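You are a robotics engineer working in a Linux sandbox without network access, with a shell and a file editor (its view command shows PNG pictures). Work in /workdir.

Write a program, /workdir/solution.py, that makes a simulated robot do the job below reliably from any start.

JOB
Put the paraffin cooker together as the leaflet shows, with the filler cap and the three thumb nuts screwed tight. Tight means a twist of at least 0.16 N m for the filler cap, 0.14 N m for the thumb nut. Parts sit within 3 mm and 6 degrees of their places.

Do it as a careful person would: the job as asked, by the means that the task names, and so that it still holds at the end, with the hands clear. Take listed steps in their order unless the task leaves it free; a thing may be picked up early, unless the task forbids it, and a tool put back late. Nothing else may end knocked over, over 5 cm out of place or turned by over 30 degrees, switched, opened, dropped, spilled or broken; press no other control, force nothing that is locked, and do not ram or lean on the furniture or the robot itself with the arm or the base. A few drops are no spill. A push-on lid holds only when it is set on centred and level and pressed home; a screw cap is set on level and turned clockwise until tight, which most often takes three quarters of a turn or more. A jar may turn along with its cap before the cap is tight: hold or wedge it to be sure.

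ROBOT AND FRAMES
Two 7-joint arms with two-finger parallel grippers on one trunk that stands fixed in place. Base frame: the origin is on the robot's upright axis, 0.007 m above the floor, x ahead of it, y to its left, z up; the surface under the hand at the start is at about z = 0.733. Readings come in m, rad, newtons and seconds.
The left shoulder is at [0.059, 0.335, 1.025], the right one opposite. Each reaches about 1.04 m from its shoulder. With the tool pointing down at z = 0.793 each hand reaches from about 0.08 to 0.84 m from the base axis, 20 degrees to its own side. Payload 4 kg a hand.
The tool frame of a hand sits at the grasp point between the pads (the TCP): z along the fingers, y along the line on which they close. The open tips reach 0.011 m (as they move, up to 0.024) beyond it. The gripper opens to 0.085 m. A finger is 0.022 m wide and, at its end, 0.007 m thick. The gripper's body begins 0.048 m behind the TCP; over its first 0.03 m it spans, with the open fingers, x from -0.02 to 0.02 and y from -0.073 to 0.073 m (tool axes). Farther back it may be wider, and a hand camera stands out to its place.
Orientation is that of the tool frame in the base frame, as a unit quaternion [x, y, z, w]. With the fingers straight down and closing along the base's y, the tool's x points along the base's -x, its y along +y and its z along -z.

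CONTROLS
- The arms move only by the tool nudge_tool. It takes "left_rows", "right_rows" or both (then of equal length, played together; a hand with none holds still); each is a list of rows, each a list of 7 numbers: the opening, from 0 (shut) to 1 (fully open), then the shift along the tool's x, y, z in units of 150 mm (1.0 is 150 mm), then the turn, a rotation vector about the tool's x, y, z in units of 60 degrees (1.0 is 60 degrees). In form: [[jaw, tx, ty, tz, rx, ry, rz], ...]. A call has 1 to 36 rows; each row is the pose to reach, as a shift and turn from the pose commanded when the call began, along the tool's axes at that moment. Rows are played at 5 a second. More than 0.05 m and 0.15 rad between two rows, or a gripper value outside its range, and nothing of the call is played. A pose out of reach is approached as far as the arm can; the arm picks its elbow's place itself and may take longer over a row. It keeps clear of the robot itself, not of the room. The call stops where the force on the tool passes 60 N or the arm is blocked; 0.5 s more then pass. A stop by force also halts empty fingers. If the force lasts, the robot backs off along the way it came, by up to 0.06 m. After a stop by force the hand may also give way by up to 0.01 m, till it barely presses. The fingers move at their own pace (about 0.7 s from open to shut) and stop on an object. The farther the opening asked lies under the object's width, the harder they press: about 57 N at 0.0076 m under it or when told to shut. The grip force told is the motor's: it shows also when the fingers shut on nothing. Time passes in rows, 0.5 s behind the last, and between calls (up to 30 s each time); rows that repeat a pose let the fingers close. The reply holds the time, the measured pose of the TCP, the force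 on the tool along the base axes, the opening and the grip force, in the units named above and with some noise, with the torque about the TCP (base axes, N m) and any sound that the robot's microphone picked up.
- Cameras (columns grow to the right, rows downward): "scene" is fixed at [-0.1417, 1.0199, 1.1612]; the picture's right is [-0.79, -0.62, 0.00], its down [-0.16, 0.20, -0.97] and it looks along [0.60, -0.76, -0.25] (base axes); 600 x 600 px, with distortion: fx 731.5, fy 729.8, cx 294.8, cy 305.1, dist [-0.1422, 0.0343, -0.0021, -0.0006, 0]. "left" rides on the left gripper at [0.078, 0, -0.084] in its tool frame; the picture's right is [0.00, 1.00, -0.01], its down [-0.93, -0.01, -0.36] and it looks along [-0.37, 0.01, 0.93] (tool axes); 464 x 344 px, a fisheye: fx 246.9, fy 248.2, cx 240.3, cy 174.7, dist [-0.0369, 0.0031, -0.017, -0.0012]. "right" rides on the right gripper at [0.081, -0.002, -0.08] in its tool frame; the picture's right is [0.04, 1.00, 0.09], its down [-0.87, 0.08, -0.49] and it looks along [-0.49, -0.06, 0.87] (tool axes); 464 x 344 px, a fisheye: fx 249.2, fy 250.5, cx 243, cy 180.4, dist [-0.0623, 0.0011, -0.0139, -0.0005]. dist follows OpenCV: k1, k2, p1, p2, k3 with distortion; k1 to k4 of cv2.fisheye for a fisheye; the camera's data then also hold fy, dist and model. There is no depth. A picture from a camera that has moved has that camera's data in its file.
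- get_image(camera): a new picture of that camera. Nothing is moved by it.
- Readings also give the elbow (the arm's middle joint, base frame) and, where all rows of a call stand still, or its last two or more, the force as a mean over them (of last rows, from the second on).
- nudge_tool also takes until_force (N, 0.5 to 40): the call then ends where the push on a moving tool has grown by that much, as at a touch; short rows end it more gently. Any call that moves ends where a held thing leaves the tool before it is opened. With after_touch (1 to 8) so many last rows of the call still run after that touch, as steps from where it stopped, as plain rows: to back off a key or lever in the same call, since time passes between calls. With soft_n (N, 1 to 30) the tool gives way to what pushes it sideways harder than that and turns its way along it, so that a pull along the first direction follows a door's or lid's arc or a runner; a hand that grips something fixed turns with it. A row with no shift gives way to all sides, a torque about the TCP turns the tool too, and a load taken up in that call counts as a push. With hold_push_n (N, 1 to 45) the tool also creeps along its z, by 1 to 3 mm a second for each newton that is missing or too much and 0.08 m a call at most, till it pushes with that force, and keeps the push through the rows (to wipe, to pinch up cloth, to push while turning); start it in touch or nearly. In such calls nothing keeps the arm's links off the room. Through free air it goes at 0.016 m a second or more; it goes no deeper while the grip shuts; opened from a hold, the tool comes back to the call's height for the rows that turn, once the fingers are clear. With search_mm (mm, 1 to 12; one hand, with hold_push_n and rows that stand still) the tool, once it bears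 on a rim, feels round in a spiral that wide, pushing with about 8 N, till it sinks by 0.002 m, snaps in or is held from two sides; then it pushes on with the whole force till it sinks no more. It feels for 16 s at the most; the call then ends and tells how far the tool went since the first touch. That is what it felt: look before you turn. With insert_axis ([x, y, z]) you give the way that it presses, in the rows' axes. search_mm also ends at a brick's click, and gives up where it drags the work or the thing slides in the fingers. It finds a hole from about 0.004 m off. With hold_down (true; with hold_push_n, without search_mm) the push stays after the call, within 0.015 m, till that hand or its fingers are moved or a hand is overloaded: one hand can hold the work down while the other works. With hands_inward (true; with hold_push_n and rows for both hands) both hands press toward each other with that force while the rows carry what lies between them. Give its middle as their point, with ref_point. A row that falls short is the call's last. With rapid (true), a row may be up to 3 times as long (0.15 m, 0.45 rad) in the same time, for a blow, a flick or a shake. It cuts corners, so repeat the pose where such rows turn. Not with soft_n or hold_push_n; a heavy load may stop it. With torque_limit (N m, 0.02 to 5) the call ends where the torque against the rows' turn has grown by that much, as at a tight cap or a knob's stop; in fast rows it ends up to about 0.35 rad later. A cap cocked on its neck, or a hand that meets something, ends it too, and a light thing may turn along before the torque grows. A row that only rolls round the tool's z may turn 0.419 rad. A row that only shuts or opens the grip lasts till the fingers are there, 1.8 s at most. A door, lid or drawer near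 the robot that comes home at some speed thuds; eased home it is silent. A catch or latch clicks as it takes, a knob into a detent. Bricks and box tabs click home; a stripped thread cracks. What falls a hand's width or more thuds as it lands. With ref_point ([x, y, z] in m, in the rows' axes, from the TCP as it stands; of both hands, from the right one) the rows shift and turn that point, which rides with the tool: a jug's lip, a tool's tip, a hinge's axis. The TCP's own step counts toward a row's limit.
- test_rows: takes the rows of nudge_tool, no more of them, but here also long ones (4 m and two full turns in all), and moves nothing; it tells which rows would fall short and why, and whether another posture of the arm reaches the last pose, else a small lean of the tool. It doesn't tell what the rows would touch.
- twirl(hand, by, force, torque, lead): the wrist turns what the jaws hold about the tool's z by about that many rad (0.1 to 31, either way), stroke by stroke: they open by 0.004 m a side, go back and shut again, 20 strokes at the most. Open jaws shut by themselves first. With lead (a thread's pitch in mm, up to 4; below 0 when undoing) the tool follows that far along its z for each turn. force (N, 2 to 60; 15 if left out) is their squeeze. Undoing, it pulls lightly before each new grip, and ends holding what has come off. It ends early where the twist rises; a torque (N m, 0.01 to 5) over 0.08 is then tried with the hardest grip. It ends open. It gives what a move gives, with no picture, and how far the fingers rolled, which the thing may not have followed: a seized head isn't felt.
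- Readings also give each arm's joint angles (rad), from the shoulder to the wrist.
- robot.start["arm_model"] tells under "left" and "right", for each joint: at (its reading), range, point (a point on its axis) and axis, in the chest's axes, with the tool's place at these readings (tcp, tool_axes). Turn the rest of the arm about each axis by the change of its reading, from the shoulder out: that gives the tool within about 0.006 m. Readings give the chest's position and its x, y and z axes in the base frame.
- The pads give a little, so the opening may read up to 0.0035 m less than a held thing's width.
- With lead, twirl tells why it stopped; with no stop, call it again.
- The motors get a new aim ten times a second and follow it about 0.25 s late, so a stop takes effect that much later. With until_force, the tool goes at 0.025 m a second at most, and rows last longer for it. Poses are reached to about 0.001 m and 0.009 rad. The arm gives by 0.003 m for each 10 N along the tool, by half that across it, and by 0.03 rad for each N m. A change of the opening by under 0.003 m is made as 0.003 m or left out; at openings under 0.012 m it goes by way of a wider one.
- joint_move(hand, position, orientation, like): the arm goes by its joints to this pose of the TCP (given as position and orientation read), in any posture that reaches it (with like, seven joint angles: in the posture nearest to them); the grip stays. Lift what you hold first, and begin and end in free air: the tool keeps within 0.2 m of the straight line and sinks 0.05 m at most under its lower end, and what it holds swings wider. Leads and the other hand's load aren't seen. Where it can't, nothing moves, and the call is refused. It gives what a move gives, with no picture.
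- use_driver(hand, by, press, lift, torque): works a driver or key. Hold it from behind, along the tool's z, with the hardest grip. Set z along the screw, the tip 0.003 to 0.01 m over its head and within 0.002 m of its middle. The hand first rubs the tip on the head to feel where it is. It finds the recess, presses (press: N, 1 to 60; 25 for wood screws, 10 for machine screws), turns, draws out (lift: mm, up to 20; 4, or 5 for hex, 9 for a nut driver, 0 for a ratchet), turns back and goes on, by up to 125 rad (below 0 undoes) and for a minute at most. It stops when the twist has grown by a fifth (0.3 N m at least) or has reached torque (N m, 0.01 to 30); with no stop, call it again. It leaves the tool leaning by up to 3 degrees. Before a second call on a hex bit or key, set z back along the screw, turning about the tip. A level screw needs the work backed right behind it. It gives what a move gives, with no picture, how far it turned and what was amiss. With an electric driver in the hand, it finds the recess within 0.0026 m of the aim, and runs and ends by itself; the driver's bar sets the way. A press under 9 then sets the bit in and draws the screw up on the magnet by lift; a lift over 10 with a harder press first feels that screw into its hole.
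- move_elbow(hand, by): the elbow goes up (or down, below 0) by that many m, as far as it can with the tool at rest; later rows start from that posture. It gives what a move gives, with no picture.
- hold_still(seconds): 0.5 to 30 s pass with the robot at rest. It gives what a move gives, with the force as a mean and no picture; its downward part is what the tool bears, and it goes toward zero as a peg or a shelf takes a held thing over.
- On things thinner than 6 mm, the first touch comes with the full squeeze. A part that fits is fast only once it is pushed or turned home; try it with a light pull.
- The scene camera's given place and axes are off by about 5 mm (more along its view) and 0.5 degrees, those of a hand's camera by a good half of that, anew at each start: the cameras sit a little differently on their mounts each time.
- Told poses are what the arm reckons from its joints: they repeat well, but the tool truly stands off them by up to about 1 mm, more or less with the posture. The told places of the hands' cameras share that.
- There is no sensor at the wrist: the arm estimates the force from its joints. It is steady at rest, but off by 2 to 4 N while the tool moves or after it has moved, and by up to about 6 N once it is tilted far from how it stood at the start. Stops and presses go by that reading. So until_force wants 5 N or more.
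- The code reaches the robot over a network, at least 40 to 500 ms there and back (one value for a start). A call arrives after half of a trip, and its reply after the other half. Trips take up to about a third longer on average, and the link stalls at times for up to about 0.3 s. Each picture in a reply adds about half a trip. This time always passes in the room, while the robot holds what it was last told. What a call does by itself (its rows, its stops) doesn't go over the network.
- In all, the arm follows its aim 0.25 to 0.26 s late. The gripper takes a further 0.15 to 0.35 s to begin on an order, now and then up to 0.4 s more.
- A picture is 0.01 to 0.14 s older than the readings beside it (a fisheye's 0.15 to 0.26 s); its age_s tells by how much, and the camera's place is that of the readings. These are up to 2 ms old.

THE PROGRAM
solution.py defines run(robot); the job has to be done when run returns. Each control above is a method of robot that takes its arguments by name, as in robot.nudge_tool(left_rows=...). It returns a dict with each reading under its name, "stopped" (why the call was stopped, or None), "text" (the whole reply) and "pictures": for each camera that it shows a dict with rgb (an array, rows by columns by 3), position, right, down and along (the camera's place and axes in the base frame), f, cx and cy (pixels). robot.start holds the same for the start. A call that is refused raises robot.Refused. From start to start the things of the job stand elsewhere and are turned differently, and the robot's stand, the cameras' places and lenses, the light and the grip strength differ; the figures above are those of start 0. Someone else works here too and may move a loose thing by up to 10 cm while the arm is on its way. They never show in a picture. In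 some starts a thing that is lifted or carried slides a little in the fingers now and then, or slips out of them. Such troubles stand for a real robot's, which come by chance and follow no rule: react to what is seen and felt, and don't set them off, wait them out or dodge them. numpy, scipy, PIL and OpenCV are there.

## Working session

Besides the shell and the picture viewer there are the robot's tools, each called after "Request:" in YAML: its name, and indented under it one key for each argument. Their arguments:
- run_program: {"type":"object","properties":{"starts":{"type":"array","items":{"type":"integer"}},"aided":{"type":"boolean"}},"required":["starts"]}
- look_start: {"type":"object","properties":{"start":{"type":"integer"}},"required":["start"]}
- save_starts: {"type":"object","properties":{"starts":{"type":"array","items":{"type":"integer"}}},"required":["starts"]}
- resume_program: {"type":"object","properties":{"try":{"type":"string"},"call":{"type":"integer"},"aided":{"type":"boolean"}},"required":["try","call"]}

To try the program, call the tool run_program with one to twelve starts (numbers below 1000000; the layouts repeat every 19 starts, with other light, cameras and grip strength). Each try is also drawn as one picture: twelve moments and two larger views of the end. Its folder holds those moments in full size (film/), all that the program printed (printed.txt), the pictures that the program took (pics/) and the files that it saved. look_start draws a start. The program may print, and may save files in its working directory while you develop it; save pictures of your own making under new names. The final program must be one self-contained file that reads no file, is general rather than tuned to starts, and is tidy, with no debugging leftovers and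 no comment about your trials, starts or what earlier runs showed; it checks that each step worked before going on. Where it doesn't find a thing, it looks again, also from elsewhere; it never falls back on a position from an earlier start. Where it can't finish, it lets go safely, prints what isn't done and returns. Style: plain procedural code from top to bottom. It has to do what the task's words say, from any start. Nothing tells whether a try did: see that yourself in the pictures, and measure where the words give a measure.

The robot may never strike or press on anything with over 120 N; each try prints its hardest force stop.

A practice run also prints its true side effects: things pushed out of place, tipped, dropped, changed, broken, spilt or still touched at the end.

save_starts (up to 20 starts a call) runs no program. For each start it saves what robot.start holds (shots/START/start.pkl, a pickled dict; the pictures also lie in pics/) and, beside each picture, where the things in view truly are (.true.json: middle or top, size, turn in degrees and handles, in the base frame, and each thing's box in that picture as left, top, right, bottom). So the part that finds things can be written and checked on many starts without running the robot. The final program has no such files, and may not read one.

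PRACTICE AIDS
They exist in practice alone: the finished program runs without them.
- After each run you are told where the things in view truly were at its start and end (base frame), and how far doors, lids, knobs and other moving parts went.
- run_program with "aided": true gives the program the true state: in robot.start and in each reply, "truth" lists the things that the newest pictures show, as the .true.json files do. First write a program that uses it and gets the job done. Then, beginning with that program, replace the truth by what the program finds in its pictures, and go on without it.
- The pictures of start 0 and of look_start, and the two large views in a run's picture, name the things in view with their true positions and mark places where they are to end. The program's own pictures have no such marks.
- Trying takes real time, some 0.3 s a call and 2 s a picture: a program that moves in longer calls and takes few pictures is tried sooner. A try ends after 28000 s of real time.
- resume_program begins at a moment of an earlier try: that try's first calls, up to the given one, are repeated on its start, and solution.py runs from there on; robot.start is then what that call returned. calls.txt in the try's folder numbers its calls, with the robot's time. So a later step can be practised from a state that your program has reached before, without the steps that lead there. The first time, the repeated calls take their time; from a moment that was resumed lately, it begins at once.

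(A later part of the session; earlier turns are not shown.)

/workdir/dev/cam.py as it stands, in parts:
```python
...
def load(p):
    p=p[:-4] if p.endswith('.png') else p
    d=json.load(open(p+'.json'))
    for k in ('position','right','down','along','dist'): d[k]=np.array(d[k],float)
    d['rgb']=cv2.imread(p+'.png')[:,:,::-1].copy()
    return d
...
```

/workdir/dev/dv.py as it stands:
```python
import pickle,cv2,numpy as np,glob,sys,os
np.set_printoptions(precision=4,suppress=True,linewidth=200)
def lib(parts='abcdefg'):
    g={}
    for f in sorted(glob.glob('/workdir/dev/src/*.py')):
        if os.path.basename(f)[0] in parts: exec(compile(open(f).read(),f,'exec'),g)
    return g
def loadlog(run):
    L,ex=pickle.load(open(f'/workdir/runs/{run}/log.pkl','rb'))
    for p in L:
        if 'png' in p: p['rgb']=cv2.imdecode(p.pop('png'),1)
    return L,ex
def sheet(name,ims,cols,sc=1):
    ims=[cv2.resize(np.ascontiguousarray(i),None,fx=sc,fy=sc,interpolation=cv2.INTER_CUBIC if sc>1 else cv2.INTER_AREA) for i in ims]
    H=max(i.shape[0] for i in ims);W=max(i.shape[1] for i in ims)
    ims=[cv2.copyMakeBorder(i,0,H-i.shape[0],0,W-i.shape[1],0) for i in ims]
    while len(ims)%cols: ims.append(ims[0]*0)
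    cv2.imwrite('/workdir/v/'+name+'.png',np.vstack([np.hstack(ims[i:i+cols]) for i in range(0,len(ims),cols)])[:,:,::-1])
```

```bash
cd /workdir/dev && cat logger.py t_drop.py t_full.py tr.sh lines.sh lg.py s4.py; ls ../runs | tail -12
```

```text
# ---- dev logging
import pickle as _pk, time as _tm, sys as _sys, traceback as _tb
np.set_printoptions(precision=4,suppress=True,linewidth=200)
T0=_tm.time(); LOG=[]; CALLS=[0]; STATES={}; JOB=[]; TRUTH=[]; LASTV=[-1,0]
OUT=open('dbg.txt','w')
def dbg(*a): print(*a,file=OUT,flush=True)
def six(T): return np.r_[T[:3,3]*1e3,np.degrees(Rotation.from_matrix(T[:3,:3]).as_rotvec())].round(1)
def dif(A,B): return ' '.join('%.1f'%x for x in np.r_[(A-B)[:3,3]*1e3,np.degrees(Rotation.from_matrix(A[:3,:3]@B[:3,:3].T).as_rotvec())]).replace('-0.0','0').replace(' 0.0',' 0').join('[]')
def stack():
    f=_sys._getframe(2); n=[]
    while f:
        if f.f_globals is globals() and f.f_code.co_name[0] not in '_<': n.append(f.f_code.co_name)
        f=f.f_back
    return n
def state(job,full=False): return _pk.dumps({k:v for k,v in vars(job).items() if k not in('robot','reply','shapes') and (full or k!='clutter')})
class _Robot:
    def __init__(s,r): s.r=r; s.start=r.start; s.Refused=r.Refused
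    def __getattr__(s,n):
        def _f(**k):
            try: r=getattr(s.r,n)(**k)
            except s.Refused as e: dbg('REFUSED',n,e,stack()); raise
            CALLS[0]+=1
            if r.get('truth') and (not TRUTH or TRUTH[-1][2]!=r['truth']): TRUTH.append((CALLS[0],len(LOG),r['truth']))
            return r
        return _f
def snapshot(job,h):
    rep=job.robot.get_image(camera=h); pic=rep['pictures'][h]
    q=dict(pic); q.pop('rgb'); q['png']=cv2.imencode('.png',pic['rgb'])[1]
    q.update(tag='/'.join(stack()[:3]),hand=h,tools={k:measured(job,k) for k in HANDS},openings={k:job.reply[k+'_opening'] for k in HANDS},clock=job.reply['clock'],state=state(job),call=CALLS[0])
    LOG.append(q)
    v=make_view(h,pic,measured(job,h),job.reply[h+'_opening']); v.n=len(LOG)-1
    return v
def extra(r):
    return {k:str(v).replace('stopped in ','')[:100] for k,v in r.items() if not (k in('text','pictures','truth','clock','arm_model') or k.startswith(('left_','right_','chest','stopped in')) or 'allow a turn' in k or v is None)}
def st(job,h,tag='',*more):
    r=job.reply
    dbg(f"   #{CALLS[0]} {tag} {h[0]} t{r['clock']:.0f} W{_tm.time()-T0:.0f} p",r[h+'_position'],'F',r[h+'_ft_force'],'Tz',r[h+'_ft_torque'][2],'w',r[h+'_opening'],*more,extra(r) or '')
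def _wrap(name):
    def _deco(f):
        g=globals()[name]; globals()[name]=lambda *a,**k: f(g,*a,**k)
    return _deco
@_wrap('play')
def _p(g,job,hand,poses,**k):
    ok=None
    try: ok=g(job,hand,poses,**k); return ok
    finally:
        s=stack()
        if not ok or 'survey' not in s: st(job,hand,'/'.join([n for n in s if n!='move'][:2]),'e',((measured(job,hand)-poses[-1])[:3,3]*1e3).round(1),'' if ok else 'SHORT')
        if ok is False and not job.reply['stopped']: dbg(job.reply['text'][-300:],job.reply[hand+'_joint angles'],dif(measured(job,hand),poses[-1]))
@_wrap('locate')
def _l(g,job,views,shape,guess,*a):
    pose,m=g(job,views,shape,guess,*a); s=stack()
    if s[0].startswith(('see_','check','look_at_seat')) and tuple(a[1])!=(6,4,3) and (s[0]!='look_at_seat' or LASTV[0]!=views[0].n or support(m)>LASTV[1]+0.02) and not (s[0]=='look_at_seat' and LASTV.__setitem__(slice(None),[views[0].n,support(m)])): dbg('  ',s[0],shape.name,[v.n for v in views],dif(pose,guess),'%.2f'%support(m),[round(support([k]),2) for k in m],[len(k.points) if k else 0 for k in m])
    return pose,m
@_wrap('see_held')
def _h(g,job,hand,view,*a):
    part=job.held[hand]; before=part.pose.copy(); t=_tm.time()
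    ok=None
    try: ok=g(job,hand,view,*a); return ok
    finally:
        back=inverse(job.mount[hand]@job.fix[hand]); big=difference(part.pose,before)
        dbg('   see_held',part.kind,view.n,dif(part.pose,before),*['%.2f'%support([match_edges(job,view,job.shapes[part.kind],back@p,2.0)]) for p in (before,part.pose)],'%.1fs'%(_tm.time()-t),'SLID' if big[0]>0.002 else '','' if ok else 'ALARM')
@_wrap('inspect')
def _i(g,job,hand):
    part=job.held[hand]; before=part.pose.copy(); t=_tm.time(); dbg('== inspect',CALLS[0],len(LOG))
    g(job,hand); dbg('   INSPECTED',part.kind,len(LOG)-2,dif(part.pose,before),'%.0fs'%(_tm.time()-t))
@_wrap('take_stock')
def _t(g,job):
    dbg('== take_stock',CALLS[0],len(LOG)); old=list(job.loose); tank=job.tank
    g(job); dbg('   tank',six(job.tank),dif(job.tank,tank),'size %.3f'%job.size,[six(f) for f in job.fix.values()],'MISSING' if any(missing(job,k) for k in COUNTS) else '',[k for k in COUNTS if missing(job,k)])
    for p in job.loose:
        if not any(q.kind==p.kind and difference(p.pose,q.pose)[0]<0.005 for q in old): dbg('     ',p.kind,six(p.pose),'%.2f'%p.score)
def _noted(name):
    @_wrap(name)
    def _f(g,job,*a):
        if name in('fit_part','screw','let_go'): STATES[CALLS[0]]=state(job,True)
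        dbg('==',name,CALLS[0],len(LOG),*[getattr(x,'kind',None) or (x if isinstance(x,(str,float)) else 'lean %.2f'%np.arccos(-x[2,2]*.9999999) if isinstance(x,np.ndarray) and x.shape==(4,4) else '') for x in a])
        try: return g(job,*a)
        except Trouble as e: dbg('TROUBLE in',name,e); raise
for _n in ('fit_part','pick','put','screw','turn_tank','let_go','seek_tank','free','set_aside'): _noted(_n)
@_wrap('examine')
def _e(g,job,part):
    b=part.pose; s=part.score; g(job,part); dbg('   EXAMINED',part.kind,len(LOG)-2,middle(job,part).round(3),part.pose[:3,2].round(2),dif(part.pose,b),'%.2f -> %.2f'%(s,part.score))
@_wrap('swing')
def _s(g,job,hand,goal):
    ok=g(job,hand,goal); st(job,hand,'swing/'+stack()[0],job.reply[hand+'_joint angles'],'' if ok else 'NOSWING'); return ok
@_wrap('new_job')
def _j(g,robot): JOB.append(g(robot)); return JOB[0]
def _guard(g,robot):
    try: g(_Robot(robot))
    except BaseException: dbg(_tb.format_exc()); raise
    finally:
        STATES[CALLS[0]]=state(JOB[0],True); dbg('END',_tm.time()-T0); _pk.dump((LOG,dict(states=STATES,truth=TRUTH)),open('log.pkl','wb'))
def drop_test(job,todo):
    global LEANS
    keep=LEANS; done=[]
    for kind,lean,z in todo:
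        try:
            LEANS=(-0.6,-0.45) if lean>0.5 else keep
            cost,*plan=cheapest(plan_transfer(job,p,p.pose,0.1) for p in job.loose if p.kind==kind)
            LEANS=keep
            if cost==np.inf: continue
            hand,part,grip=plan
            pts=np.concatenate([obstacles(job,part)]+[d[None] for d in done]); room=np.minimum(job.spots[:,2],gaps(job.spots,pts))
            P=[frame((x,y,job.table+z),attitude(outward(job,hand,np.array([x,y,0])),lean)) for x,y,_ in job.spots[room>0.03]]
            c=costs(job,P,0.04,pts,0.08)[HANDS.index(hand)]-30*np.minimum(room[room>0.03],0.07)+[10*max(np.hypot(*p[:2,3])-0.75,0) for p in P]
            if c.min()==np.inf: continue
            goal=P[c.argmin()]; done.append(goal[:3,3])
            pick(job,hand,part,grip)
            travel(job,hand,goal); move(job,hand,goal,step=0.005,until_force=10)
            job.held[hand]=None; set_jaw(job,hand,0.07); dbg('DROPPED',kind,six(measured(job,hand)))
        except (Trouble,job.robot.Refused) as e:
            LEANS=keep; dbg('TROUBLE',e); let_go(job)
    let_go(job); take_stock(job)
@_wrap('assemble')
def _a(g,job):
    persist(job,make_steps)
    if int(job.robot.start['left_position'][0]*1e4+0.5)%2:
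        dbg('MODE flip')
        for a in (1.6,-1.0):
            if plan_turning(job,a)[0]<np.inf: t=job.tank; turn_tank(job,a); dbg('TURNED',a,dif(job.tank,t))
        drop_test(job,[('nut',1.65,0.045),('nut',1.55,0.05),('nut',1.0,0.025),('cap',1.65,0.045)])
        for p in job.loose:
            if p.kind in THREADS: examine(job,p)
    else:
        dbg('MODE lying')
        drop_test(job,[('nut',1.0,0.025),('wick',0.3,0.12),('wick',0.3,0.12),('wick',0.3,0.1),('spacer',0.9,0.035)])
        g(job)
_wrap('run')(_guard)
_wrap('run')(_guard)
# usage: tr.sh run before [max]
grep -v "^right_\|^left_\|^chest\|^left joints\|^right joints" /workdir/runs/$1/dbg.txt | grep -m ${3:-1} -B $2 -E "${4:-TROUBLE|REFUSED}" | sed -E "s/ t[0-9]+ W[0-9]+//; s/the force on the tool changed by as much as was asked.*/FORCE/; s/; the commanded pose.*//; s/  +/ /g; s/, /,/g" | cut -c1-260
# usage: lines.sh run fromcall tocall [excludepattern]
awk -v a=$2 -v b=$3 '{if(match($0,/^   #[0-9]+/)){n=substr($0,5,RLENGTH-4)+0}} n>=a&&n<=b' /workdir/runs/$1/dbg.txt | grep -E "^(   |==|TROUBLE|REFUSED|DROPPED)" | grep -vE "${4:-zzzz}" | sed -E "s/ t[0-9]+ W[0-9]+//; s/the force on the tool changed by as much as was asked.*/FORCE/; s/; the commanded pose.*//; s/ hand out of reach, approached as far as the arm can//; s/ \(1 is at the shoulder\)//; s/  +/ /g; s/, /,/g; s/ Tz [-0-9.]+//" | cut -c1-210
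from geo import *
class Run:
    def __init__(s,run):
        s.L,s.ex=loadlog(run); s.run=run
    def job(s,i=None,call=None):
        d=pickle.loads(s.L[i]['state'] if call is None else s.ex['states'][call]); job=NS(**d); job.shapes=make_shapes(job.size)
        if not hasattr(job,'clutter'):
            ks=[k for k in s.ex['states'] if k<=s.L[i]['call']]
            job.clutter=pickle.loads(s.ex['states'][max(ks)])['clutter'] if ks else np.zeros((0,3))
        p=s.L[i] if call is None else [p for p in s.L if p['call']<=call][-1]
        job.reply={}; job.setbacks=0; job.chance=np.random.default_rng(0)
        for h in HANDS:
            job.reply[h+'_position']=p['tools'][h][:3,3]; job.reply[h+'_orientation']=Rotation.from_matrix(p['tools'][h][:3,:3]).as_quat(); job.reply[h+'_opening']=p['openings'][h]
        return job
    def view(s,i):
        p=s.L[i]; v=make_view(p['hand'],p,p['tools'][p['hand']],p['openings'][p['hand']]); v.tag=p['tag']; v.tools=p['tools']; v.rgb=p['rgb']; v.n=i; return v
    def truth(s,i):
        c=s.L[i]['call']; t=[t for t in s.ex['truth'] if t[0]<=c]; return t[-1][2] if t else []
def label(im,t):
    im=np.ascontiguousarray(im); cv2.putText(im,str(t),(3,14),0,0.5,(255,255,0),1,cv2.LINE_AA); return im
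def six(T): return np.r_[T[:3,3]*1e3,np.degrees(Rotation.from_matrix(T[:3,:3]).as_rotvec())].round(1)
def dif(A,B): return np.r_[(A-B)[:3,3]*1e3,np.degrees(Rotation.from_matrix(A[:3,:3]@B[:3,:3].T).as_rotvec())].round(1)
NAMES={'wick':'wick','narrow sleeve':'narrow burner sleeve','wide sleeve':'wide burner sleeve','chimney':'cooker chimney','spreader':'flame spreader','stand':'pot stand','spacer':'spacer','cap':'filler cap','nut':'thumb nut','tank':'paraffin cooker tank'}
def near_truth(R,i,kind,c):
    ts=[t for t in R.truth(i) if t['name']==NAMES[kind]]
    if not ts: return None
    t=min(ts,key=lambda t:norm(np.array(t['centre'])-c))
    return t if norm(np.array(t['centre'])-c)<0.03 else None
def tilt(T): return np.degrees(np.arccos(min(1,T[2,2])))
from lg import *
ims=[]
for a in sys.argv[1:]:
    r,ii=a.split(':'); R=Run(r)
    for i in map(int,ii.split(',')):
        v=R.view(i); job=R.job(i); im=v.rgb.copy()
        if v.hand in job.mount:
            for p in project(job,v,job.clutter): cv2.circle(im,(int(p[0]),int(p[1])),0,(255,0,0),-1)
        ims.append(label(im,f'{r[-7:]} {i} {v.tag[:22]}'))
sheet('a',ims,3)
016_start64
016_start69
016_start70
016_start72
017_start75
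017_start76
017_start77
017_start79
017_start80
017_start83
017_start85
017_start88
```

```bash
cd /workdir/runs && for s in 76 77 80; do echo "== $s"; grep -nE "TROUBLE|EXAMINED|MISSING|DROPPED|SLID" 017_start$s/dbg.txt | cut -c1-170 | head -60; done
```

```text
== 76
47:TROUBLE in pick the nut slipped out of the fingers
48:TROUBLE the nut slipped out of the fingers
69:DROPPED wick [ 599.8 -431.4  853.5  175.9  -15.4   26.8]
87:DROPPED wick [ 552.7 -504.   853.4  172.5  -28.7   26.5]
106:DROPPED wick [ 576.4  479.7  834.  -173.8  -25.6  -25.7]
122:DROPPED spacer [456.3 -48.  768.8 136.7 -54.6  66.2]
134:   EXAMINED wick 105 [ 0.536 -0.519  0.739] [-0.83 -0.55  0.  ] [-0.8 0.6 0.1 0 0 1.8] 0.34 -> 0.39
137:   EXAMINED wick 107 [ 0.523 -0.386  0.74 ] [ 0.88 -0.48 -0.  ] [-0.9 -1.7 0.1 -0.1 -0.1 3.4] 0.33 -> 0.33
142:   EXAMINED spacer 109 [0.556 0.211 0.741] [ 0.38 -0.93  0.02] [-34.6 85.1 -0.5 -0.2 0.5 -179.8] 0.42 -> 0.40
145:   EXAMINED wick 111 [0.557 0.474 0.74 ] [-0.96 -0.27  0.01] [-0.5 -0.8 0.7 -0.1 0.3 -1.5] 0.29 -> 0.29
150:   EXAMINED nut 113 [ 0.485 -0.082  0.744] [0.67 0.74 0.01] [2.7 -3.2 0 0 0 0.7] 0.38 -> 0.00
153:   EXAMINED nut 115 [ 0.513 -0.106  0.741] [0.71 0.7  0.05] [-0.4 1.6 -3.3 1.8 -1.8 -2.7] 0.32 -> 0.30
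158:   EXAMINED nut 117 [ 0.464 -0.057  0.744] [0.79 0.61 0.  ] [-1.2 2.9 0 0 0 -4.2] 0.29 -> 0.00
161:   EXAMINED nut 119 [ 0.485 -0.279  0.746] [-1.   -0.06 -0.02] [-1.3 -5.9 0.8 0 -0.9 1.9] 0.23 -> 0.27
170:   EXAMINED spacer 172 [ 0.489 -0.082  0.743] [-0.68  0.74  0.01] [-1.0 1.2 0 0 0 -3.1] 0.43 -> 0.00
175:   EXAMINED wick 174 [0.557 0.474 0.741] [-0.96 -0.27  0.  ] [-0.1 -0.5 1.0 -0.1 0.3 -1.7] 0.33 -> 0.32
180:   EXAMINED wick 176 [ 0.524 -0.384  0.737] [ 0.82 -0.57 -0.01] [0.8 1.8 -1.6 0.3 0.4 -2.6] 0.33 -> 0.32
185:   EXAMINED spacer 178 [0.556 0.211 0.743] [ 0.37 -0.93  0.01] [-34.5 85.4 -0.2 0.1 -0.1 180.0] 0.42 -> 0.41
190:   EXAMINED wick 180 [ 0.536 -0.519  0.74 ] [-0.83 -0.56  0.  ] [-1.4 0.8 0.1 0 0.1 2.7] 0.33 -> 0.38
195:   EXAMINED nut 182 [ 0.463 -0.061  0.743] [0.71 0.71 0.01] [-1.1 -0.1 0 0 0 -3.8] 0.39 -> 0.00
198:   EXAMINED nut 184 [ 0.512 -0.107  0.747] [0.7  0.71 0.09] [-0.9 0.6 1.1 3.4 -3.2 -1.1] 0.39 -> 0.37
498:TROUBLE in free no hand gets at the wick as it lay
499:TROUBLE in fit_part no hand gets at the wick as it lay
517:   EXAMINED spacer 299 [0.556 0.211 0.743] [ 0.38 -0.93  0.03] [-34.3 85.0 1.0 0.2 -0.7 -179.8] 0.41 -> 0.39
522:   EXAMINED wick 301 [ 0.542 -0.336  0.738] [ 0.78 -0.63 -0.01] [-3.3 -1.2 0 0 0 -7.2] 0.30 -> 0.00
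525:   EXAMINED nut 303 [ 0.483 -0.083  0.745] [0.67 0.75 0.  ] [-2.6 -1.6 0 0 0 0.6] 0.37 -> 0.00
530:   EXAMINED nut 305 [ 0.461 -0.057  0.744] [ 0.63  0.78 -0.01] [-1.7 1.3 0 0 0 2.4] 0.35 -> 0.00
533:   EXAMINED nut 307 [ 0.503 -0.098  0.742] [0.67 0.74 0.02] [1.1 -0.6 -2.8 1.0 -1.0 -0.3] 0.35 -> 0.27
538:   EXAMINED nut 309 [0.421 0.216 0.74 ] [-0.  0.  1.] [-0.1 -0.5 -1.2 0 0 4.5] 0.32 -> 0.27
543:   EXAMINED nut 311 [ 0.512 -0.107  0.747] [0.69 0.72 0.09] [-3.0 2.6 2.3 3.6 -3.2 -1.4] 0.31 -> 0.37
548:   EXAMINED wick 313 [0.873 0.029 0.739] [ 0.34 -0.94 -0.  ] [-9.3 39.3 0.1 0 0 -171.3] 0.22 -> 0.21
551:   EXAMINED wick 315 [0.861 0.076 0.74 ] [ 0.22 -0.98 -0.  ] [-7.7 34.7 0 0 0 -178.9] 0.21 -> 0.20
554:   EXAMINED wick 317 [0.864 0.062 0.74 ] [-0.21  0.98  0.  ] [7.3 -37.9 -0.3 0 -0.2 -179.0] 0.21 -> 0.21
562:   EXAMINED wick 370 [ 0.546 -0.335  0.74 ] [ 0.9  -0.43 -0.01] [-1.2 -3.0 0 0 0 4.4] 0.34 -> 0.00
565:   EXAMINED spacer 372 [ 0.485 -0.084  0.742] [-0.68  0.73  0.01] [-5.4 -0.7 0 0 0 -2.7] 0.43 -> 0.00
570:   EXAMINED spacer 374 [0.555 0.211 0.744] [ 0.38 -0.93  0.01] [-34.9 85.3 0.3 0.1 -0.2 179.9] 0.42 -> 0.40
576:   EXAMINED nut 376 [ 0.466 -0.061  0.743] [0.67 0.74 0.  ] [2.3 -0.6 0 0 0 -0.3] 0.38 -> 0.00
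579:   EXAMINED nut 378 [ 0.495 -0.085  0.745] [ 0.67  0.75 -0.  ] [3.9 1.4 0 0 0 1.4] 0.38 -> 0.00
582:   EXAMINED nut 380 [ 0.514 -0.107  0.742] [0.69 0.72 0.03] [-1.6 1.9 -2.8 1.5 -1.4 -0.7] 0.36 -> 0.32
587:   EXAMINED wick 382 [0.863 0.063 0.739] [-0.2   0.98  0.  ] [7.6 -37.5 0.1 0 -0.1 179.8] 0.24 -> 0.21
590:   EXAMINED wick 384 [0.859 0.082 0.739] [-0.21  0.98 -0.  ] [-0.4 1.4 -0.4 -0.1 0 -0.3] 0.22 -> 0.17
593:   EXAMINED wick 386 [0.853 0.111 0.739] [ 0.21 -0.98  0.  ] [1.2 -4.0 -0.5 0 0 0] 0.22 -> 0.16
596:   EXAMINED wick 388 [0.364 0.636 0.741] [ 1.   -0.02 -0.  ] [-42.9 1.1 1.7 -0.2 0 175.0] 0.22 -> 0.19
597:   tank [642.8  53.4 733.5   0.    0.  -57.4] [-0.2 0.6 -0.3 0 0 0] size 1.040 [array([-2.3,  0.1,  9. , -0.4, -0.1,  0.1]), array([-1.1,  1.7,  5.4, -0.1,  0.1,  0.1
604:TROUBLE in fit_part no wick is to be seen
616:   EXAMINED spacer 431 [ 0.491 -0.084  0.743] [-0.71  0.7   0.01] [2.8 0.9 0 0 0 -0.2] 0.41 -> 0.00
621:   EXAMINED spacer 433 [0.556 0.211 0.743] [ 0.38 -0.93  0.02] [-33.8 85.1 1.1 0.3 -0.7 -179.7] 0.38 -> 0.40
626:   EXAMINED nut 435 [ 0.424 -0.623  0.745] [-1.   -0.08  0.01] [-0.8 -2.0 -0.5 0.1 -0.9 2.6] 0.39 -> 0.44
629:   EXAMINED wick 437 [ 0.55  -0.333  0.738] [ 0.85 -0.53 -0.01] [2.4 0.1 0 0 0 0] 0.28 -> 0.00
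634:   EXAMINED wick 439 [0.873 0.029 0.739] [ 0.32 -0.95 -0.01] [-8.8 39.3 -0.1 -0.1 0.2 -172.4] 0.22 -> 0.21
637:   EXAMINED wick 441 [0.861 0.076 0.74 ] [ 0.22 -0.98 -0.  ] [-8.2 36.8 0.2 0 0 -179.4] 0.21 -> 0.19
640:   EXAMINED wick 443 [0.864 0.062 0.739] [ 0.22 -0.98  0.  ] [-0.8 0.3 -0.5 0.1 0 1.6] 0.20 -> 0.21
643:   EXAMINED wick 445 [0.851 0.119 0.739] [-0.21  0.98  0.  ] [7.8 -38.3 -0.1 0 -0.1 -179.9] 0.20 -> 0.17
649:   EXAMINED wick 447 [ 0.469 -0.067  0.74 ] [ 0.71 -0.71 -0.  ] [-1.1 0.2 0 0 0 -5.3] 0.19 -> 0.00
654:   EXAMINED wick 449 [0.844 0.166 0.739] [-0.22  0.98 -0.  ] [8.8 -38.0 -0.9 0.1 -0.4 -176.7] 0.19 -> 0.20
662:   EXAMINED spacer 502 [ 0.488 -0.086  0.743] [-0.75  0.66  0.01] [0.8 0.8 0 0 0 2.5] 0.43 -> 0.00
667:   EXAMINED spacer 504 [0.556 0.211 0.741] [ 0.37 -0.93  0.  ] [-34.2 85.2 -0.9 -0.3 0.7 -180.0] 0.43 -> 0.40
672:   EXAMINED nut 506 [ 0.495 -0.088  0.744] [0.66 0.75 0.01] [-0.6 2.6 0 0 0 1.6] 0.43 -> 0.00
677:   EXAMINED nut 508 [ 0.463 -0.061  0.744] [0.63 0.78 0.01] [-0.7 -1.1 0 0 0 2.0] 0.40 -> 0.00
680:   EXAMINED wick 510 [ 0.55  -0.334  0.738] [ 0.91 -0.42 -0.01] [0.4 -3.8 0 0 0 7.6] 0.28 -> 0.00
== 77
48:DROPPED nut [ 600.3  383.7  775.6 -155.5   -7.3  -84.9]
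70:DROPPED wick [ 504.   144.1  869.8 -157.3  -68.2  -23.8]
85:TROUBLE the wick slipped out of the fingers
107:DROPPED wick [ 409.1 -623.6  849.4  162.1  -59.    24.9]
125:DROPPED spacer [ 670.6  359.7  784.9 -161.2   -3.   -77.7]
139:   EXAMINED spacer 106 [0.393 0.055 0.759] [0.11 0.99 0.02] [0.7 1.7 1.3 1.0 -0.1 0.2] 0.39 -> 0.36
142:   EXAMINED nut 108 [0.404 0.252 0.761] [-0.99  0.1  -0.01] [-1.9 -0.1 -0.2 0 -0.4 -4.0] 0.36 -> 0.55
145:   EXAMINED wick 110 [0.846 0.157 0.756] [ 0.13  0.99 -0.  ] [-0.6 -2.6 -0.1 -0.1 0 0.7] 0.24 -> 0.21
148:   EXAMINED wick 112 [0.695 0.364 0.758] [-1.   -0.06  0.02] [42.9 2.8 2.1 -1.4 0 -176.0] 0.23 -> 0.23
153:   EXAMINED wick 114 [ 0.393 -0.611  0.757] [-0.84  0.54  0.  ] [1.8 1.0 1.0 0 0 7.3] 0.23 -> 0.22
158:   EXAMINED wick 116 [0.834 0.054 0.755] [-0.12 -0.99 -0.  ] [5.1 41.7 -0.4 0 0.2 -179.0] 0.22 -> 0.21
163:   EXAMINED wick 118 [ 0.52  -0.44   0.756] [ 0.17  0.99 -0.01] [-2.0 -0.3 0.5 -0.3 0 -7.2] 0.21 -> 0.30
168:   EXAMINED wick 120 [0.489 0.138 0.756] [-0.72 -0.69 -0.01] [-0.1 -1.1 -0.3 0.4 -0.3 -5.2] 0.21 -> 0.26
176:   EXAMINED wick 122 [ 0.326 -0.263  0.755] [-0.31  0.95  0.  ] [10.2 -38.1 -0.5 -0.1 0.2 179.8] 0.20 -> 0.13
181:   EXAMINED wick 124 [0.619 0.392 0.769] [-0.  0.  1.] [0.8 1.7 -0.7 0 0 0.1] 0.20 -> 0.19
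191:   EXAMINED nut 177 [0.383 0.073 0.759] [-0.99  0.1   0.  ] [-0.2 1.8 0.2 0 0.2 1.1] 0.51 -> 0.60
194:   EXAMINED wick 179 [0.486 0.141 0.756] [-0.77 -0.64 -0.01] [-0.3 -0.5 -0.1 0.3 -0.3 0.9] 0.36 -> 0.33
197:   EXAMINED spacer 181 [0.378 0.057 0.76 ] [-0.11 -0.99  0.03] [9.9 88.5 0.3 -0.1 -1.0 -179.9] 0.40 -> 0.43
200:   EXAMINED wick 183 [0.743 0.366 0.757] [1.   0.05 0.  ] [-41.1 1.7 0.4 0.1 0 -178.5] 0.26 -> 0.24
203:   EXAMINED wick 185 [0.692 0.364 0.757] [1.   0.04 0.  ] [0.1 2.3 1.2 0 -0.3 -0.9] 0.23 -> 0.26
206:   EXAMINED wick 187 [0.847 0.163 0.756] [-0.11 -0.99 -0.  ] [5.0 43.0 0.5 0 -0.2 -179.6] 0.22 -> 0.21
211:   EXAMINED wick 189 [ 0.392 -0.611  0.754] [-0.76  0.65 -0.01] [-0.3 -0.6 -1.4 -0.3 -0.3 1.6] 0.22 -> 0.21
216:   EXAMINED wick 191 [0.833 0.055 0.756] [-0.12 -0.99 -0.  ] [4.6 39.5 0.2 0 0 -179.9] 0.21 -> 0.21
221:   EXAMINED wick 193 [ 0.52  -0.44   0.757] [0.2  0.98 0.  ] [0.6 0.7 0.7 0 0 7.5] 0.20 -> 0.28
226:   EXAMINED wick 195 [0.721 0.366 0.758] [1.   0.03 0.02] [-39.3 2.2 0.3 0.2 0 -179.8] 0.20 -> 0.21
227:   tank [542.4 -65.6 749.8   0.    0.   72.6] [0.3 0.1 0.2 0 0 0] size 1.019 [array([-0.5, -2.1,  1.1,  0.1, -0. ,  0.3]), array([-2.3,  2.8, -3.6, -0.1, -0.1,  0. ])
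479:TROUBLE in fit_part no wick is to be seen
493:   EXAMINED spacer 300 [0.718 0.362 0.757] [1.   0.05 0.01] [-0.8 1.5 0.9 0 -0.7 -0.3] 0.49 -> 0.58
496:   EXAMINED nut 302 [0.397 0.195 0.759] [-0.99  0.11 -0.  ] [-0.8 0.9 -1.6 -0.2 -1.9 0.6] 0.39 -> 0.58
499:   EXAMINED wick 304 [0.847 0.16  0.756] [-0.12 -0.99 -0.  ] [4.6 40.4 0.2 0 -0.1 -179.1] 0.25 -> 0.21
504:   EXAMINED wick 306 [ 0.393 -0.61   0.755] [-0.79  0.61 -0.01] [0.9 1.3 0 -0.2 -0.2 3.3] 0.23 -> 0.22
509:   EXAMINED wick 308 [0.62  0.392 0.769] [0. 0. 1.] [0.7 1.6 -0.6 0 0 3.9] 0.22 -> 0.21
512:   EXAMINED wick 310 [0.833 0.052 0.756] [-0.12 -0.99 -0.  ] [4.4 37.3 0 0 -0.1 -178.7] 0.22 -> 0.21
515:   EXAMINED wick 312 [0.619 0.391 0.771] [0. 0. 1.] [1.4 1.4 0.7 0 0 -1.7] 0.21 -> 0.17
523:   EXAMINED wick 314 [ 0.358 -0.332  0.754] [ 0.31 -0.95 -0.01] [-1.2 1.4 -0.7 0.2 0.1 -0.7] 0.20 -> 0.16
530:   EXAMINED wick 316 [ 0.327 -0.265  0.756] [-0.35  0.94  0.  ] [12.2 -40.5 -0.1 0 -0.1 -178.4] 0.19 -> 0.13
533:   EXAMINED wick 318 [ 0.821 -0.05   0.757] [0.13 0.99 0.  ] [0.5 3.6 0.9 0.2 0 2.2] 0.19 -> 0.25
544:   EXAMINED nut 371 [0.383 0.07  0.758] [-0.99  0.11  0.01] [-0.6 -1.0 -0.6 0.1 1.0 0.5] 0.50 -> 0.61
547:   EXAMINED spacer 373 [0.379 0.057 0.758] [-0.11 -0.99  0.01] [10.2 88.4 -1.1 0.1 1.1 -179.9] 0.39 -> 0.42
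550:   EXAMINED wick 375 [0.693 0.364 0.757] [1.   0.04 0.01] [0.3 2.3 0.3 0 0.2 1.2] 0.25 -> 0.27
578:TROUBLE in pick the wick is no longer where it was
579:TROUBLE in set_aside the wick is no longer where it was
580:TROUBLE in free the wick is no longer where it was
581:TROUBLE in fit_part the wick is no longer where it was
595:   EXAMINED spacer 425 [0.718 0.362 0.757] [1.   0.05 0.  ] [-0.6 1.7 1.5 0.1 -0.8 -1.3] 0.43 -> 0.60
598:   EXAMINED nut 427 [0.399 0.205 0.76 ] [-1.    0.1  -0.01] [-1.4 -3.1 -0.4 -0.2 -1.6 2.1] 0.40 -> 0.62
601:   EXAMINED wick 429 [0.847 0.164 0.757] [-0.12 -0.99  0.  ] [5.2 42.9 0.6 0 -0.3 -179.1] 0.23 -> 0.21
604:   EXAMINED wick 431 [0.717 0.825 0.77 ] [-0. -0.  1.] [1.8 1.6 0.2 0 0 2.9] 0.23 -> 0.12
616:   EXAMINED wick 433 [ 0.394 -0.61   0.756] [-0.81  0.59 -0.01] [2.0 1.2 0.3 -0.1 -0.1 5.6] 0.23 -> 0.21
621:   EXAMINED wick 435 [0.833 0.053 0.756] [ 0.13  0.99 -0.  ] [-0.4 -1.6 0.3 0.1 0 1.1] 0.21 -> 0.20
629:   EXAMINED wick 437 [ 0.327 -0.266  0.755] [ 0.3  -0.95 -0.  ] [-1.0 -2.0 -0.5 0.2 0.1 -0.9] 0.20 -> 0.12
634:   EXAMINED wick 439 [0.769 0.802 0.782] [ 0. -0.  1.] [1.0 2.6 -0.1 0 0 0.2] 0.19 -> 0.09
646:   EXAMINED wick 441 [ 0.817 -0.077  0.756] [-0.1  -0.99 -0.  ] [-0.1 -3.8 0.2 0 0 -5.2] 0.19 -> 0.25
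651:   EXAMINED wick 443 [0.712 0.82  0.77 ] [-0.  0.  1.] [-2.4 4.8 0.1 0 0 5.9] 0.18 -> 0.12
661:   EXAMINED nut 496 [0.383 0.072 0.757] [-1.    0.1   0.01] [-0.3 1.1 -1.2 0.1 0.8 1.5] 0.51 -> 0.57
664:   EXAMINED spacer 498 [0.718 0.362 0.757] [1.   0.05 0.01] [0.2 1.5 0.4 0 0.2 -1.0] 0.45 -> 0.61
667:   EXAMINED wick 500 [0.846 0.159 0.755] [ 0.13  0.99 -0.01] [-0.4 -1.5 0.1 0 0 -0.4] 0.22 -> 0.21
672:   EXAMINED wick 502 [ 0.392 -0.612  0.756] [-0.74  0.67  0.  ] [-1.4 -2.3 0.8 0.1 0.1 -1.0] 0.22 -> 0.20
677:   EXAMINED wick 504 [0.833 0.054 0.756] [-0.12 -0.99 -0.  ] [4.6 39.5 0.5 0 -0.2 -179.1] 0.21 -> 0.21
680:   EXAMINED wick 506 [0.398 0.107 0.756] [0.08 1.   0.  ] [0.6 -38.3 0.1 0 -0.1 174.0] 0.20 -> 0.21
== 80
51:DROPPED nut [ 528.4  599.7  756.1 -142.1  -37.2  -77.5]
71:DROPPED wick [ 552.3  -72.4  851.6 -168.6  -42.   -25.5]
89:DROPPED wick [ 624.3 -504.4  851.4  173.5  -25.2   26.6]
108:DROPPED wick [ 552.1  120.2  831.4 -160.3  -62.7  -24.4]
126:DROPPED spacer [648.7 288.  766.3 160.3  -6.6  77.1]
140:   EXAMINED spacer 106 [0.699 0.287 0.739] [-1.    0.06 -0.01] [88.7 -4.6 0.9 1.6 -0.1 177.6] 0.45 -> 0.64
145:   EXAMINED wick 108 [ 0.544 -0.072  0.738] [-0.98 -0.22  0.01] [-1.1 -0.3 1.0 -0.1 0.4 0.7] 0.34 -> 0.32
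150:   EXAMINED wick 110 [0.576 0.156 0.738] [ 0.54  0.84 -0.01] [-1.3 1.2 0.1 -0.6 0.4 -3.0] 0.33 -> 0.51
155:   EXAMINED wick 112 [ 0.599 -0.499  0.737] [-0.97  0.25 -0.  ] [-0.6 -0.5 -0.4 0 -0.1 -1.9] 0.30 -> 0.31
428:TROUBLE in free no hand gets at the wick as it lay
429:TROUBLE in fit_part no hand gets at the wick as it lay
443:   EXAMINED spacer 220 [0.699 0.287 0.739] [-1.    0.06  0.  ] [88.6 -4.7 1.5 2.7 -0.1 177.5] 0.46 -> 0.61
446:   EXAMINED wick 222 [0.573 0.169 0.738] [ 0.72 -0.69 -0.01] [0.7 1.6 1.0 0.4 0.5 -3.4] 0.33 -> 0.47
474:TROUBLE in pick the fingers did not close on the wick
475:TROUBLE in set_aside the fingers did not close on the wick
476:TROUBLE in free the fingers did not close on the wick
477:TROUBLE in fit_part the fingers did not close on the wick
493:   EXAMINED spacer 270 [0.699 0.287 0.739] [ 1.   -0.06 -0.01] [-0.3 0.9 1.5 0 -1.0 -2.1] 0.47 -> 0.62
496:   EXAMINED wick 272 [0.574 0.169 0.738] [ 0.72 -0.7  -0.02] [1.1 1.9 1.0 0.6 0.7 -4.8] 0.35 -> 0.46
513:TROUBLE in pick the fingers did not close on the wick
514:TROUBLE in set_aside the fingers did not close on the wick
515:TROUBLE in free the fingers did not close on the wick
516:TROUBLE in fit_part the fingers did not close on the wick
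532:   EXAMINED spacer 317 [0.699 0.287 0.738] [-1.    0.06 -0.  ] [88.9 -5.4 -0.7 -0.3 0 -179.9] 0.59 -> 0.61
535:   EXAMINED wick 319 [0.577 0.17  0.739] [ 0.76 -0.65 -0.01] [0.5 1.3 0.9 0.4 0.5 -2.7] 0.35 -> 0.42
552:TROUBLE in pick the fingers did not close on the wick
553:TROUBLE in set_aside the fingers did not close on the wick
554:TROUBLE in free the fingers did not close on the wick
555:TROUBLE in fit_part the fingers did not close on the wick
571:   EXAMINED spacer 364 [0.382 0.736 0.732] [-0.99 -0.16 -0.02] [85.8 16.7 0.9 4.5 0.8 176.7] 0.44 -> 0.33
574:   EXAMINED wick 366 [0.577 0.171 0.738] [ 0.76 -0.66 -0.01] [0.4 1.1 1.0 0.3 0.4 -2.4] 0.32 -> 0.45
577:   EXAMINED spacer 368 [0.699 0.287 0.738] [ 1.   -0.06 -0.01] [-0.4 1.1 0.4 0 -0.4 -3.2] 0.42 -> 0.66
594:TROUBLE in pick the fingers did not close on the wick
595:TROUBLE in set_aside the fingers did not close on the wick
596:TROUBLE in free the fingers did not close on the wick
597:TROUBLE in fit_part the fingers did not close on the wick
613:   EXAMINED spacer 413 [0.699 0.287 0.738] [-1.    0.06 -0.  ] [88.6 -5.4 -0.4 0.7 0 179.7] 0.57 -> 0.64
616:   EXAMINED wick 415 [0.578 0.17  0.737] [ 0.76 -0.65 -0.01] [0.5 1.1 0.5 0.4 0.5 -3.0] 0.34 -> 0.42
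633:TROUBLE in pick the fingers did not close on the wick
634:TROUBLE in set_aside the fingers did not close on the wick
635:TROUBLE in free the fingers did not close on the wick
636:TROUBLE in fit_part the fingers did not close on the wick
```

```bash
cd /workdir/dev && export OMP_NUM_THREADS=1 && sed -n 447,474p ../runs/017_start80/dbg.txt | sed -E "s/ t[0-9]+ W[0-9]+//; s/  +/ /g" | cut -c1-200; cat geo.py | head -40; python s4.py 017_start76:301,302,113 017_start77:114,115,118 017_start80:222,226,227
```

```text
 tank [ 697.6 74.6 731.3 0. -0. -130.1] [0.1 -0.3 -0.1 0 0 -0.1] size 1.014 [array([-0.4, -0.8, 4.7, 0.1, 0.2, 0.1]), array([ 1. , 0.7, -0.8, -0.1, -0.2, 0.1])] []
 wick [559. 183.1 738.4 34.3 85.7 -34. ] 0.47
== fit_part 599 224 wick
== turn_tank 599 224 -1.0471975511965976
 #600 travel/reach_cooker l p [0.698, 0.0747, 0.8837] F [-1.7, -0.8, 1.1] Tz -0.18 w 0.0752 e [ 0.4 0.1 -0.9] 
 see_tank tank [224] [0.0 0 0.1 0 0 0] 0.66 [0.66] [1448]
 #602 reach_cooker/turn_tank l p [0.698, 0.075, 0.8609] F [0.0, 2.5, -0.2] Tz -0.09 w 0.0752 e [0.3 0.2 0.2] 
 see_tank tank [225] [0.0 0 0 0 0 0] 0.62 [0.62] [1503]
 #604 reach_cooker/turn_tank l p [0.697, 0.0737, 0.821] F [0.9, 0.5, 0.8] Tz 0.01 w 0.0752 e [-0.3 -0.9 0.1] 
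 #605 set_jaw/turn_tank l p [0.697, 0.0736, 0.8211] F [0.9, 0.5, 0.8] Tz 0.01 w 0.0583 e [ 0. -0.1 0.1] 
 #606 turn_tank/arranged l p [0.6972, 0.0751, 0.8221] F [-0.6, 0.6, 2.0] Tz 0.23 w 0.0583 e [-0.1 0.5 1.2] 
 #607 set_jaw/turn_tank l p [0.6969, 0.0751, 0.8212] F [0.2, 1.1, -0.7] Tz -0.08 w 0.0756 e [-0.3 0. -0.9] 
 #608 rise/turn_tank l p [0.6971, 0.0755, 0.8611] F [0.7, 2.2, 0.5] Tz -0.05 w 0.0752 e [ 0.2 0.4 -0.1] 
 see_tank tank [226] [0 0 0.1 0 0 0] 0.61 [0.61] [1485]
== free 609 227 wick
== set_aside 609 227 left wick lean 2.45 lean 1.57
== pick 609 227 left wick lean 2.45
 #610 travel/look_from l p [0.5248, 0.1861, 0.9535] F [1.3, 0.4, 1.6] Tz -0.17 w 0.0259 e [ 0.4 1. -0.8] 
 check_around tank [227] [0.4 -0.5 -0.5 0 0 -0.2] 0.66 [0.66] [532]
 check_around narrow sleeve [227] [0.1 1.1 0.8 0 0 0] 0.80 [0.8] [185]
 #612 travel/look_from l p [0.5102, 0.1892, 0.8199] F [1.7, 1.0, -0.2] Tz -0.02 w 0.0259 e [ 0.1 -0.4 -0. ] 
 #614 travel/look_from l p [0.5598, 0.1827, 0.8175] F [0.8, -0.9, 1.9] Tz -0.09 w 0.0259 e [-0.1 0.5 0.3] 
 see_loose wick [228, 229] [0.0 -0.1 0.4 0 0 0] 0.37 [0.39, 0.33] [119, 98]
 #616 pick/set_aside l p [0.5606, 0.1818, 0.7692] F [2.7, -1.8, 3.1] Tz -0.1 w 0.0259 e [ 0.7 -0.4 -0.4] 
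 #617 pick/set_aside l p [0.5594, 0.1825, 0.7582] F [3.4, -0.4, 1.7] Tz -0.28 w 0.0259 e [-0.5 0.3 0.6] 
 see_loose wick [228, 229, 230] [-0.3 -0.1 -0.8 0.1 0.1 0.7] 0.40 [0.41, 0.35, 0.4] [119, 98, 139]
 #619 set_jaw/close_on l p [0.5595, 0.1825, 0.7577] F [2.8, 0.1, 2.7] Tz -0.3 w 0.0076 e [ 0.1 0. -0.5] 
TROUBLE in pick the fingers did not close on the wick
from dv import *
from types import SimpleNamespace as NS
G=lib(); globals().update(G)
def mkjob(L):
    job=NS(mount={},fix={h:np.eye(4) for h in HANDS})
    for h in HANDS:
        Ms=[inverse(p['tools'][h])@frame(p['position'],np.array([p['right'],p['down'],p['along']]).T) for p in L if p['hand']==h]
        job.mount[h]=frame(np.median([m[:3,3] for m in Ms],0),Rotation.from_matrix([m[:3,:3] for m in Ms]).mean().as_matrix()) if Ms else np.eye(4)
    job.views=[]
    for p in L:
        v=make_view(p['hand'],p,p['tools'][p['hand']],p['openings'][p['hand']]); v.tag=p['tag']; v.tools=p['tools']; v.rgb=p['rgb']; v.info=p.get('info'); job.views.append(v)
    return job
def mk(name,rings=(),walls=(),solids=(),lines=()):
    return NS(name=name,rings=np.array(rings,float).reshape(-1,4)/1e3,walls=np.array(walls,float).reshape(-1,5)/1e3,solids=np.array(solids,float).reshape(-1,6)/1e3,lines=np.array(lines,float).reshape(-1,2,3)/1e3)
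def one(s,kind,i):
    d=dict(name=s.name,rings=[],walls=[],lines=[],solids=s.solids); d[kind]=[getattr(s,kind)[i]]; return NS(**d)
def bundle(items,P,free,spans):
    """items: (job,view,shapefn(P),placefn(P),keys); P dict; free: dict name->sigma"""
    names=list(free); P0=dict(P)
    for span in spans:
        J=[];o=[];w=[]
        for job,v,sf,pf,keys in items:
            keys=[k for k in keys if k in free]
            s=sf(P);T=pf(P)
            pert=[(sf(Q),pf(Q)) for Q in ({**P,k:P[k]+free[k]*1e-3} for k in keys)]
            for kind in('rings','walls','lines'):
                for i,a in enumerate(getattr(s,kind)):
                    try: m=match_edges(job,v,one(s,kind,i),T,span,masked=s.name!='pads')
                    except ValueError: m=None
                    if not m: continue
                    j=np.zeros((len(m.points),len(names)),'f4')
                    for k,(s2,T2) in zip(keys,pert):
                        b=getattr(s2,kind)[i];p=m.points.copy()
                        if kind=='lines':
                            t=np.linalg.norm(p-a[0],axis=1)/norm(a[1]-a[0]); p=b[0]+np.outer(t,b[1]-b[0])
                        else:
                            p[:,:2]=b[:2]+(p[:,:2]-a[:2])*b[2]/a[2]
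                            if kind=='rings': p[:,2]=b[3]
                        j[:,names.index(k)]=((pixels(v,apply(T2,p))-m.places)*m.normals).sum(1)*1e3
                    J.append(j);o.append(m.offsets);w.append(m.sharp)
```

View /workdir/v/a.png

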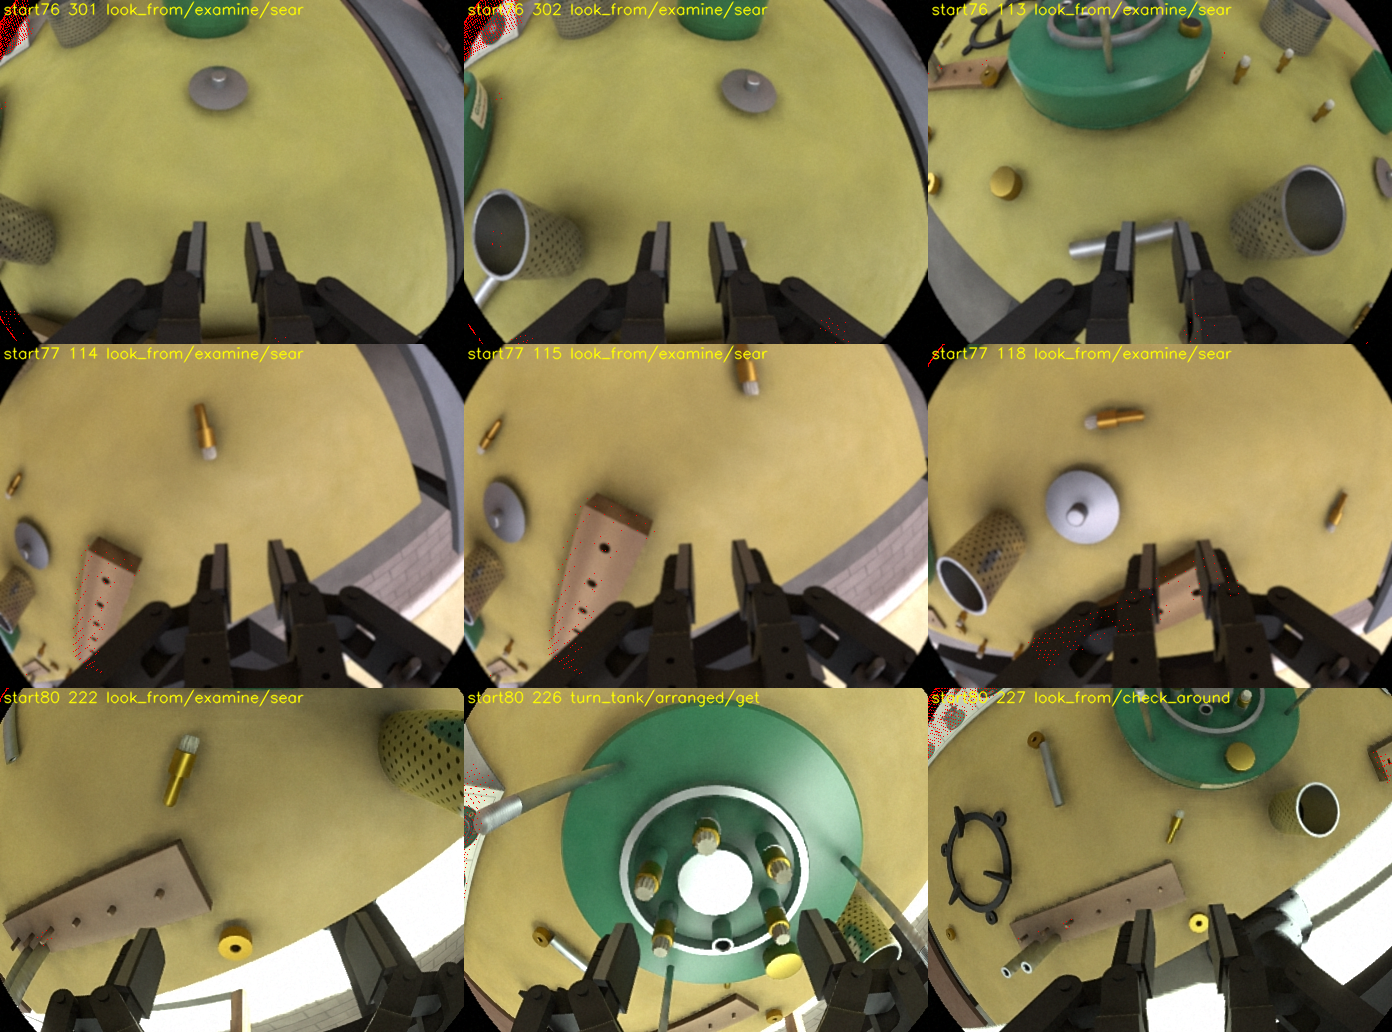

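```bash
cd /workdir/dev && export OMP_NUM_THREADS=1 && sh tr.sh 017_start83 14 1 "seek_tank" | cut -c1-200; echo; sh tr.sh 017_start85 7 1 REFUSED | cut -c1-330; echo; sh tr.sh 017_start75 6 1 "TROUBLE|REFUSED" | cut -c1-330; python - <<'E'
import pickle,numpy as np
s=pickle.load(open('/workdir/shots/0/start.pkl','rb')); m=s['arm_model']['left']
np.set_printoptions(precision=3,suppress=True)
for k in m: print(k,np.array(m[k]).tolist())
E
```

```text
MODE flip
== turn_tank 91 42 1.6
 #92 rise/swing l p [0.6569,-0.011,1.077] F [-0.6,0.3,-0.5] Tz -0.13 w 0.0204 e [0. 0.2 0.6] 
 #93 swing/park l p [0.2994,0.6203,1.0806] F [0.5,0.9,0.1] Tz -0.05 w 0.0204 [-0.885,0.155,0.002,1.576,-0.002,1.407,0.037] 
 #94 travel/reach_cooker r p [0.708,-0.0394,0.9298] F [0.9,-2.2,-0.4] Tz 0.09 w 0.0725 e [-0.9 1.4 -0.5] 
 see_tank tank [42] [0 0 0 0 0 0] 0.83 [0.83] [991]
 #96 reach_cooker/turn_tank r p [0.7086,-0.0406,0.8656] F [0.3,-0.2,0.1] Tz 0.01 w 0.0725 e [-0.1 0.3 -0.2] 
 see_tank tank [43] [0 0 0 0 0 0] 0.79 [0.79] [1115]
 #98 reach_cooker/turn_tank r p [0.7087,-0.041,0.8263] F [1.4,-1.4,-0.2] Tz 0.05 w 0.0725 e [ 0.3 -0.5 0.3] 
 #99 set_jaw/turn_tank r p [0.7085,-0.0403,0.8273] F [2.2,1.3,1.2] Tz 0.02 w 0.0556 e [-0.2 0.7 1. ] 
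 #100 turn_tank/run r p [0.7063,-0.046,0.8262] F [-1.5,-0.1,1.9] Tz 0.12 w 0.0556 e [-2. 0. 0.2] 
 #101 set_jaw/turn_tank r p [0.7077,-0.0467,0.8245] F [-1.0,-0.1,-2.5] Tz 0.13 w 0.0725 e [ 1.4 -0.7 -1.7] 
 #102 rise/turn_tank r p [0.7081,-0.0465,0.865] F [1.6,-0.9,-1.7] Tz 0.08 w 0.0725 e [0.4 0.2 0.5] 
 see_tank tank [44] [0.2 0 0 0 0 -0.2] 0.17 [0.17] [1111]
== seek_tank 103 45 right

 #827 travel/look_from l p [0.5224,-0.066,0.9614] F [-0.2,-0.7,-0.6] Tz 0.07 w 0.0605 e [-0.2 -0.5 -0.5] 
 #829 travel/look_from l p [0.5227,-0.0653,0.9629] F [-0.5,-0.2,0.1] Tz -0.01 w 0.0605 e [0.1 0.2 1. ] 
 see_tank tank [281,282] [0.1 0 0 0 0 0] 0.51 [0.51,0.51] [1525,1660]
 look_at_seat nut [281,282] [-0.4 1.0 -1.8 -0.2 0.4 0] 0.66 [0.71,0.59] [97,102]
== screw 830 283 nut nut
 #831 rise/swing l p [0.5223,-0.0648,1.0728] F [-0.2,0.1,-0.1] Tz 0.04 w 0.0605 e [-0.4 0.5 -0.1] 
 #832 swing/park l p [0.2997,0.6198,1.0799] F [1.1,0.1,1.2] Tz -0.1 w 0.0605 [-0.843,0.154,0.049,1.58,-0.009,1.407,0.042] 
REFUSED joint_move it found no way there; nothing moved ['swing','travel','reach_cooker','screw','persist','assemble','run']

at [-0.25569, 0.32533, -0.52063, 1.62543, 0.17087, 1.23482, 2.84349]
range [[-3.05433, 3.05433], [-2.19911, 2.19911], [-3.05433, 3.05433], [0.03491, 2.53073], [-3.05433, 3.05433], [-2.04204, 2.04204], [-3.05433, 3.05433]]
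point [[0.06, 0.33, -0.1284], [0.0586, 0.3352, 0.0], [0.1221, 0.3584, 0.1993], [0.1856, 0.3693, 0.3997], [0.3723, 0.3054, 0.3322], [0.4679, 0.2758, 0.2974], [0.4681, 0.2759, 0.13]]
axis [[0.0, 0.0, -1.0], [-0.2529, 0.9675, 0.0], [0.3092, 0.0808, 0.9476], [0.2366, 0.9585, -0.159], [0.9028, -0.2773, -0.3286], [0.2942, 0.9558, 0.0016], [0.0015, 0.0012, -1.0]]
slides [False, False, False, False, False, False, False]
tcp [0.4683, 0.276, -0.0121]
tool_axes [[-1.0, 0.0005, -0.0015], [0.0005, 1.0, 0.0012], [0.0015, 0.0012, -1.0]]
```

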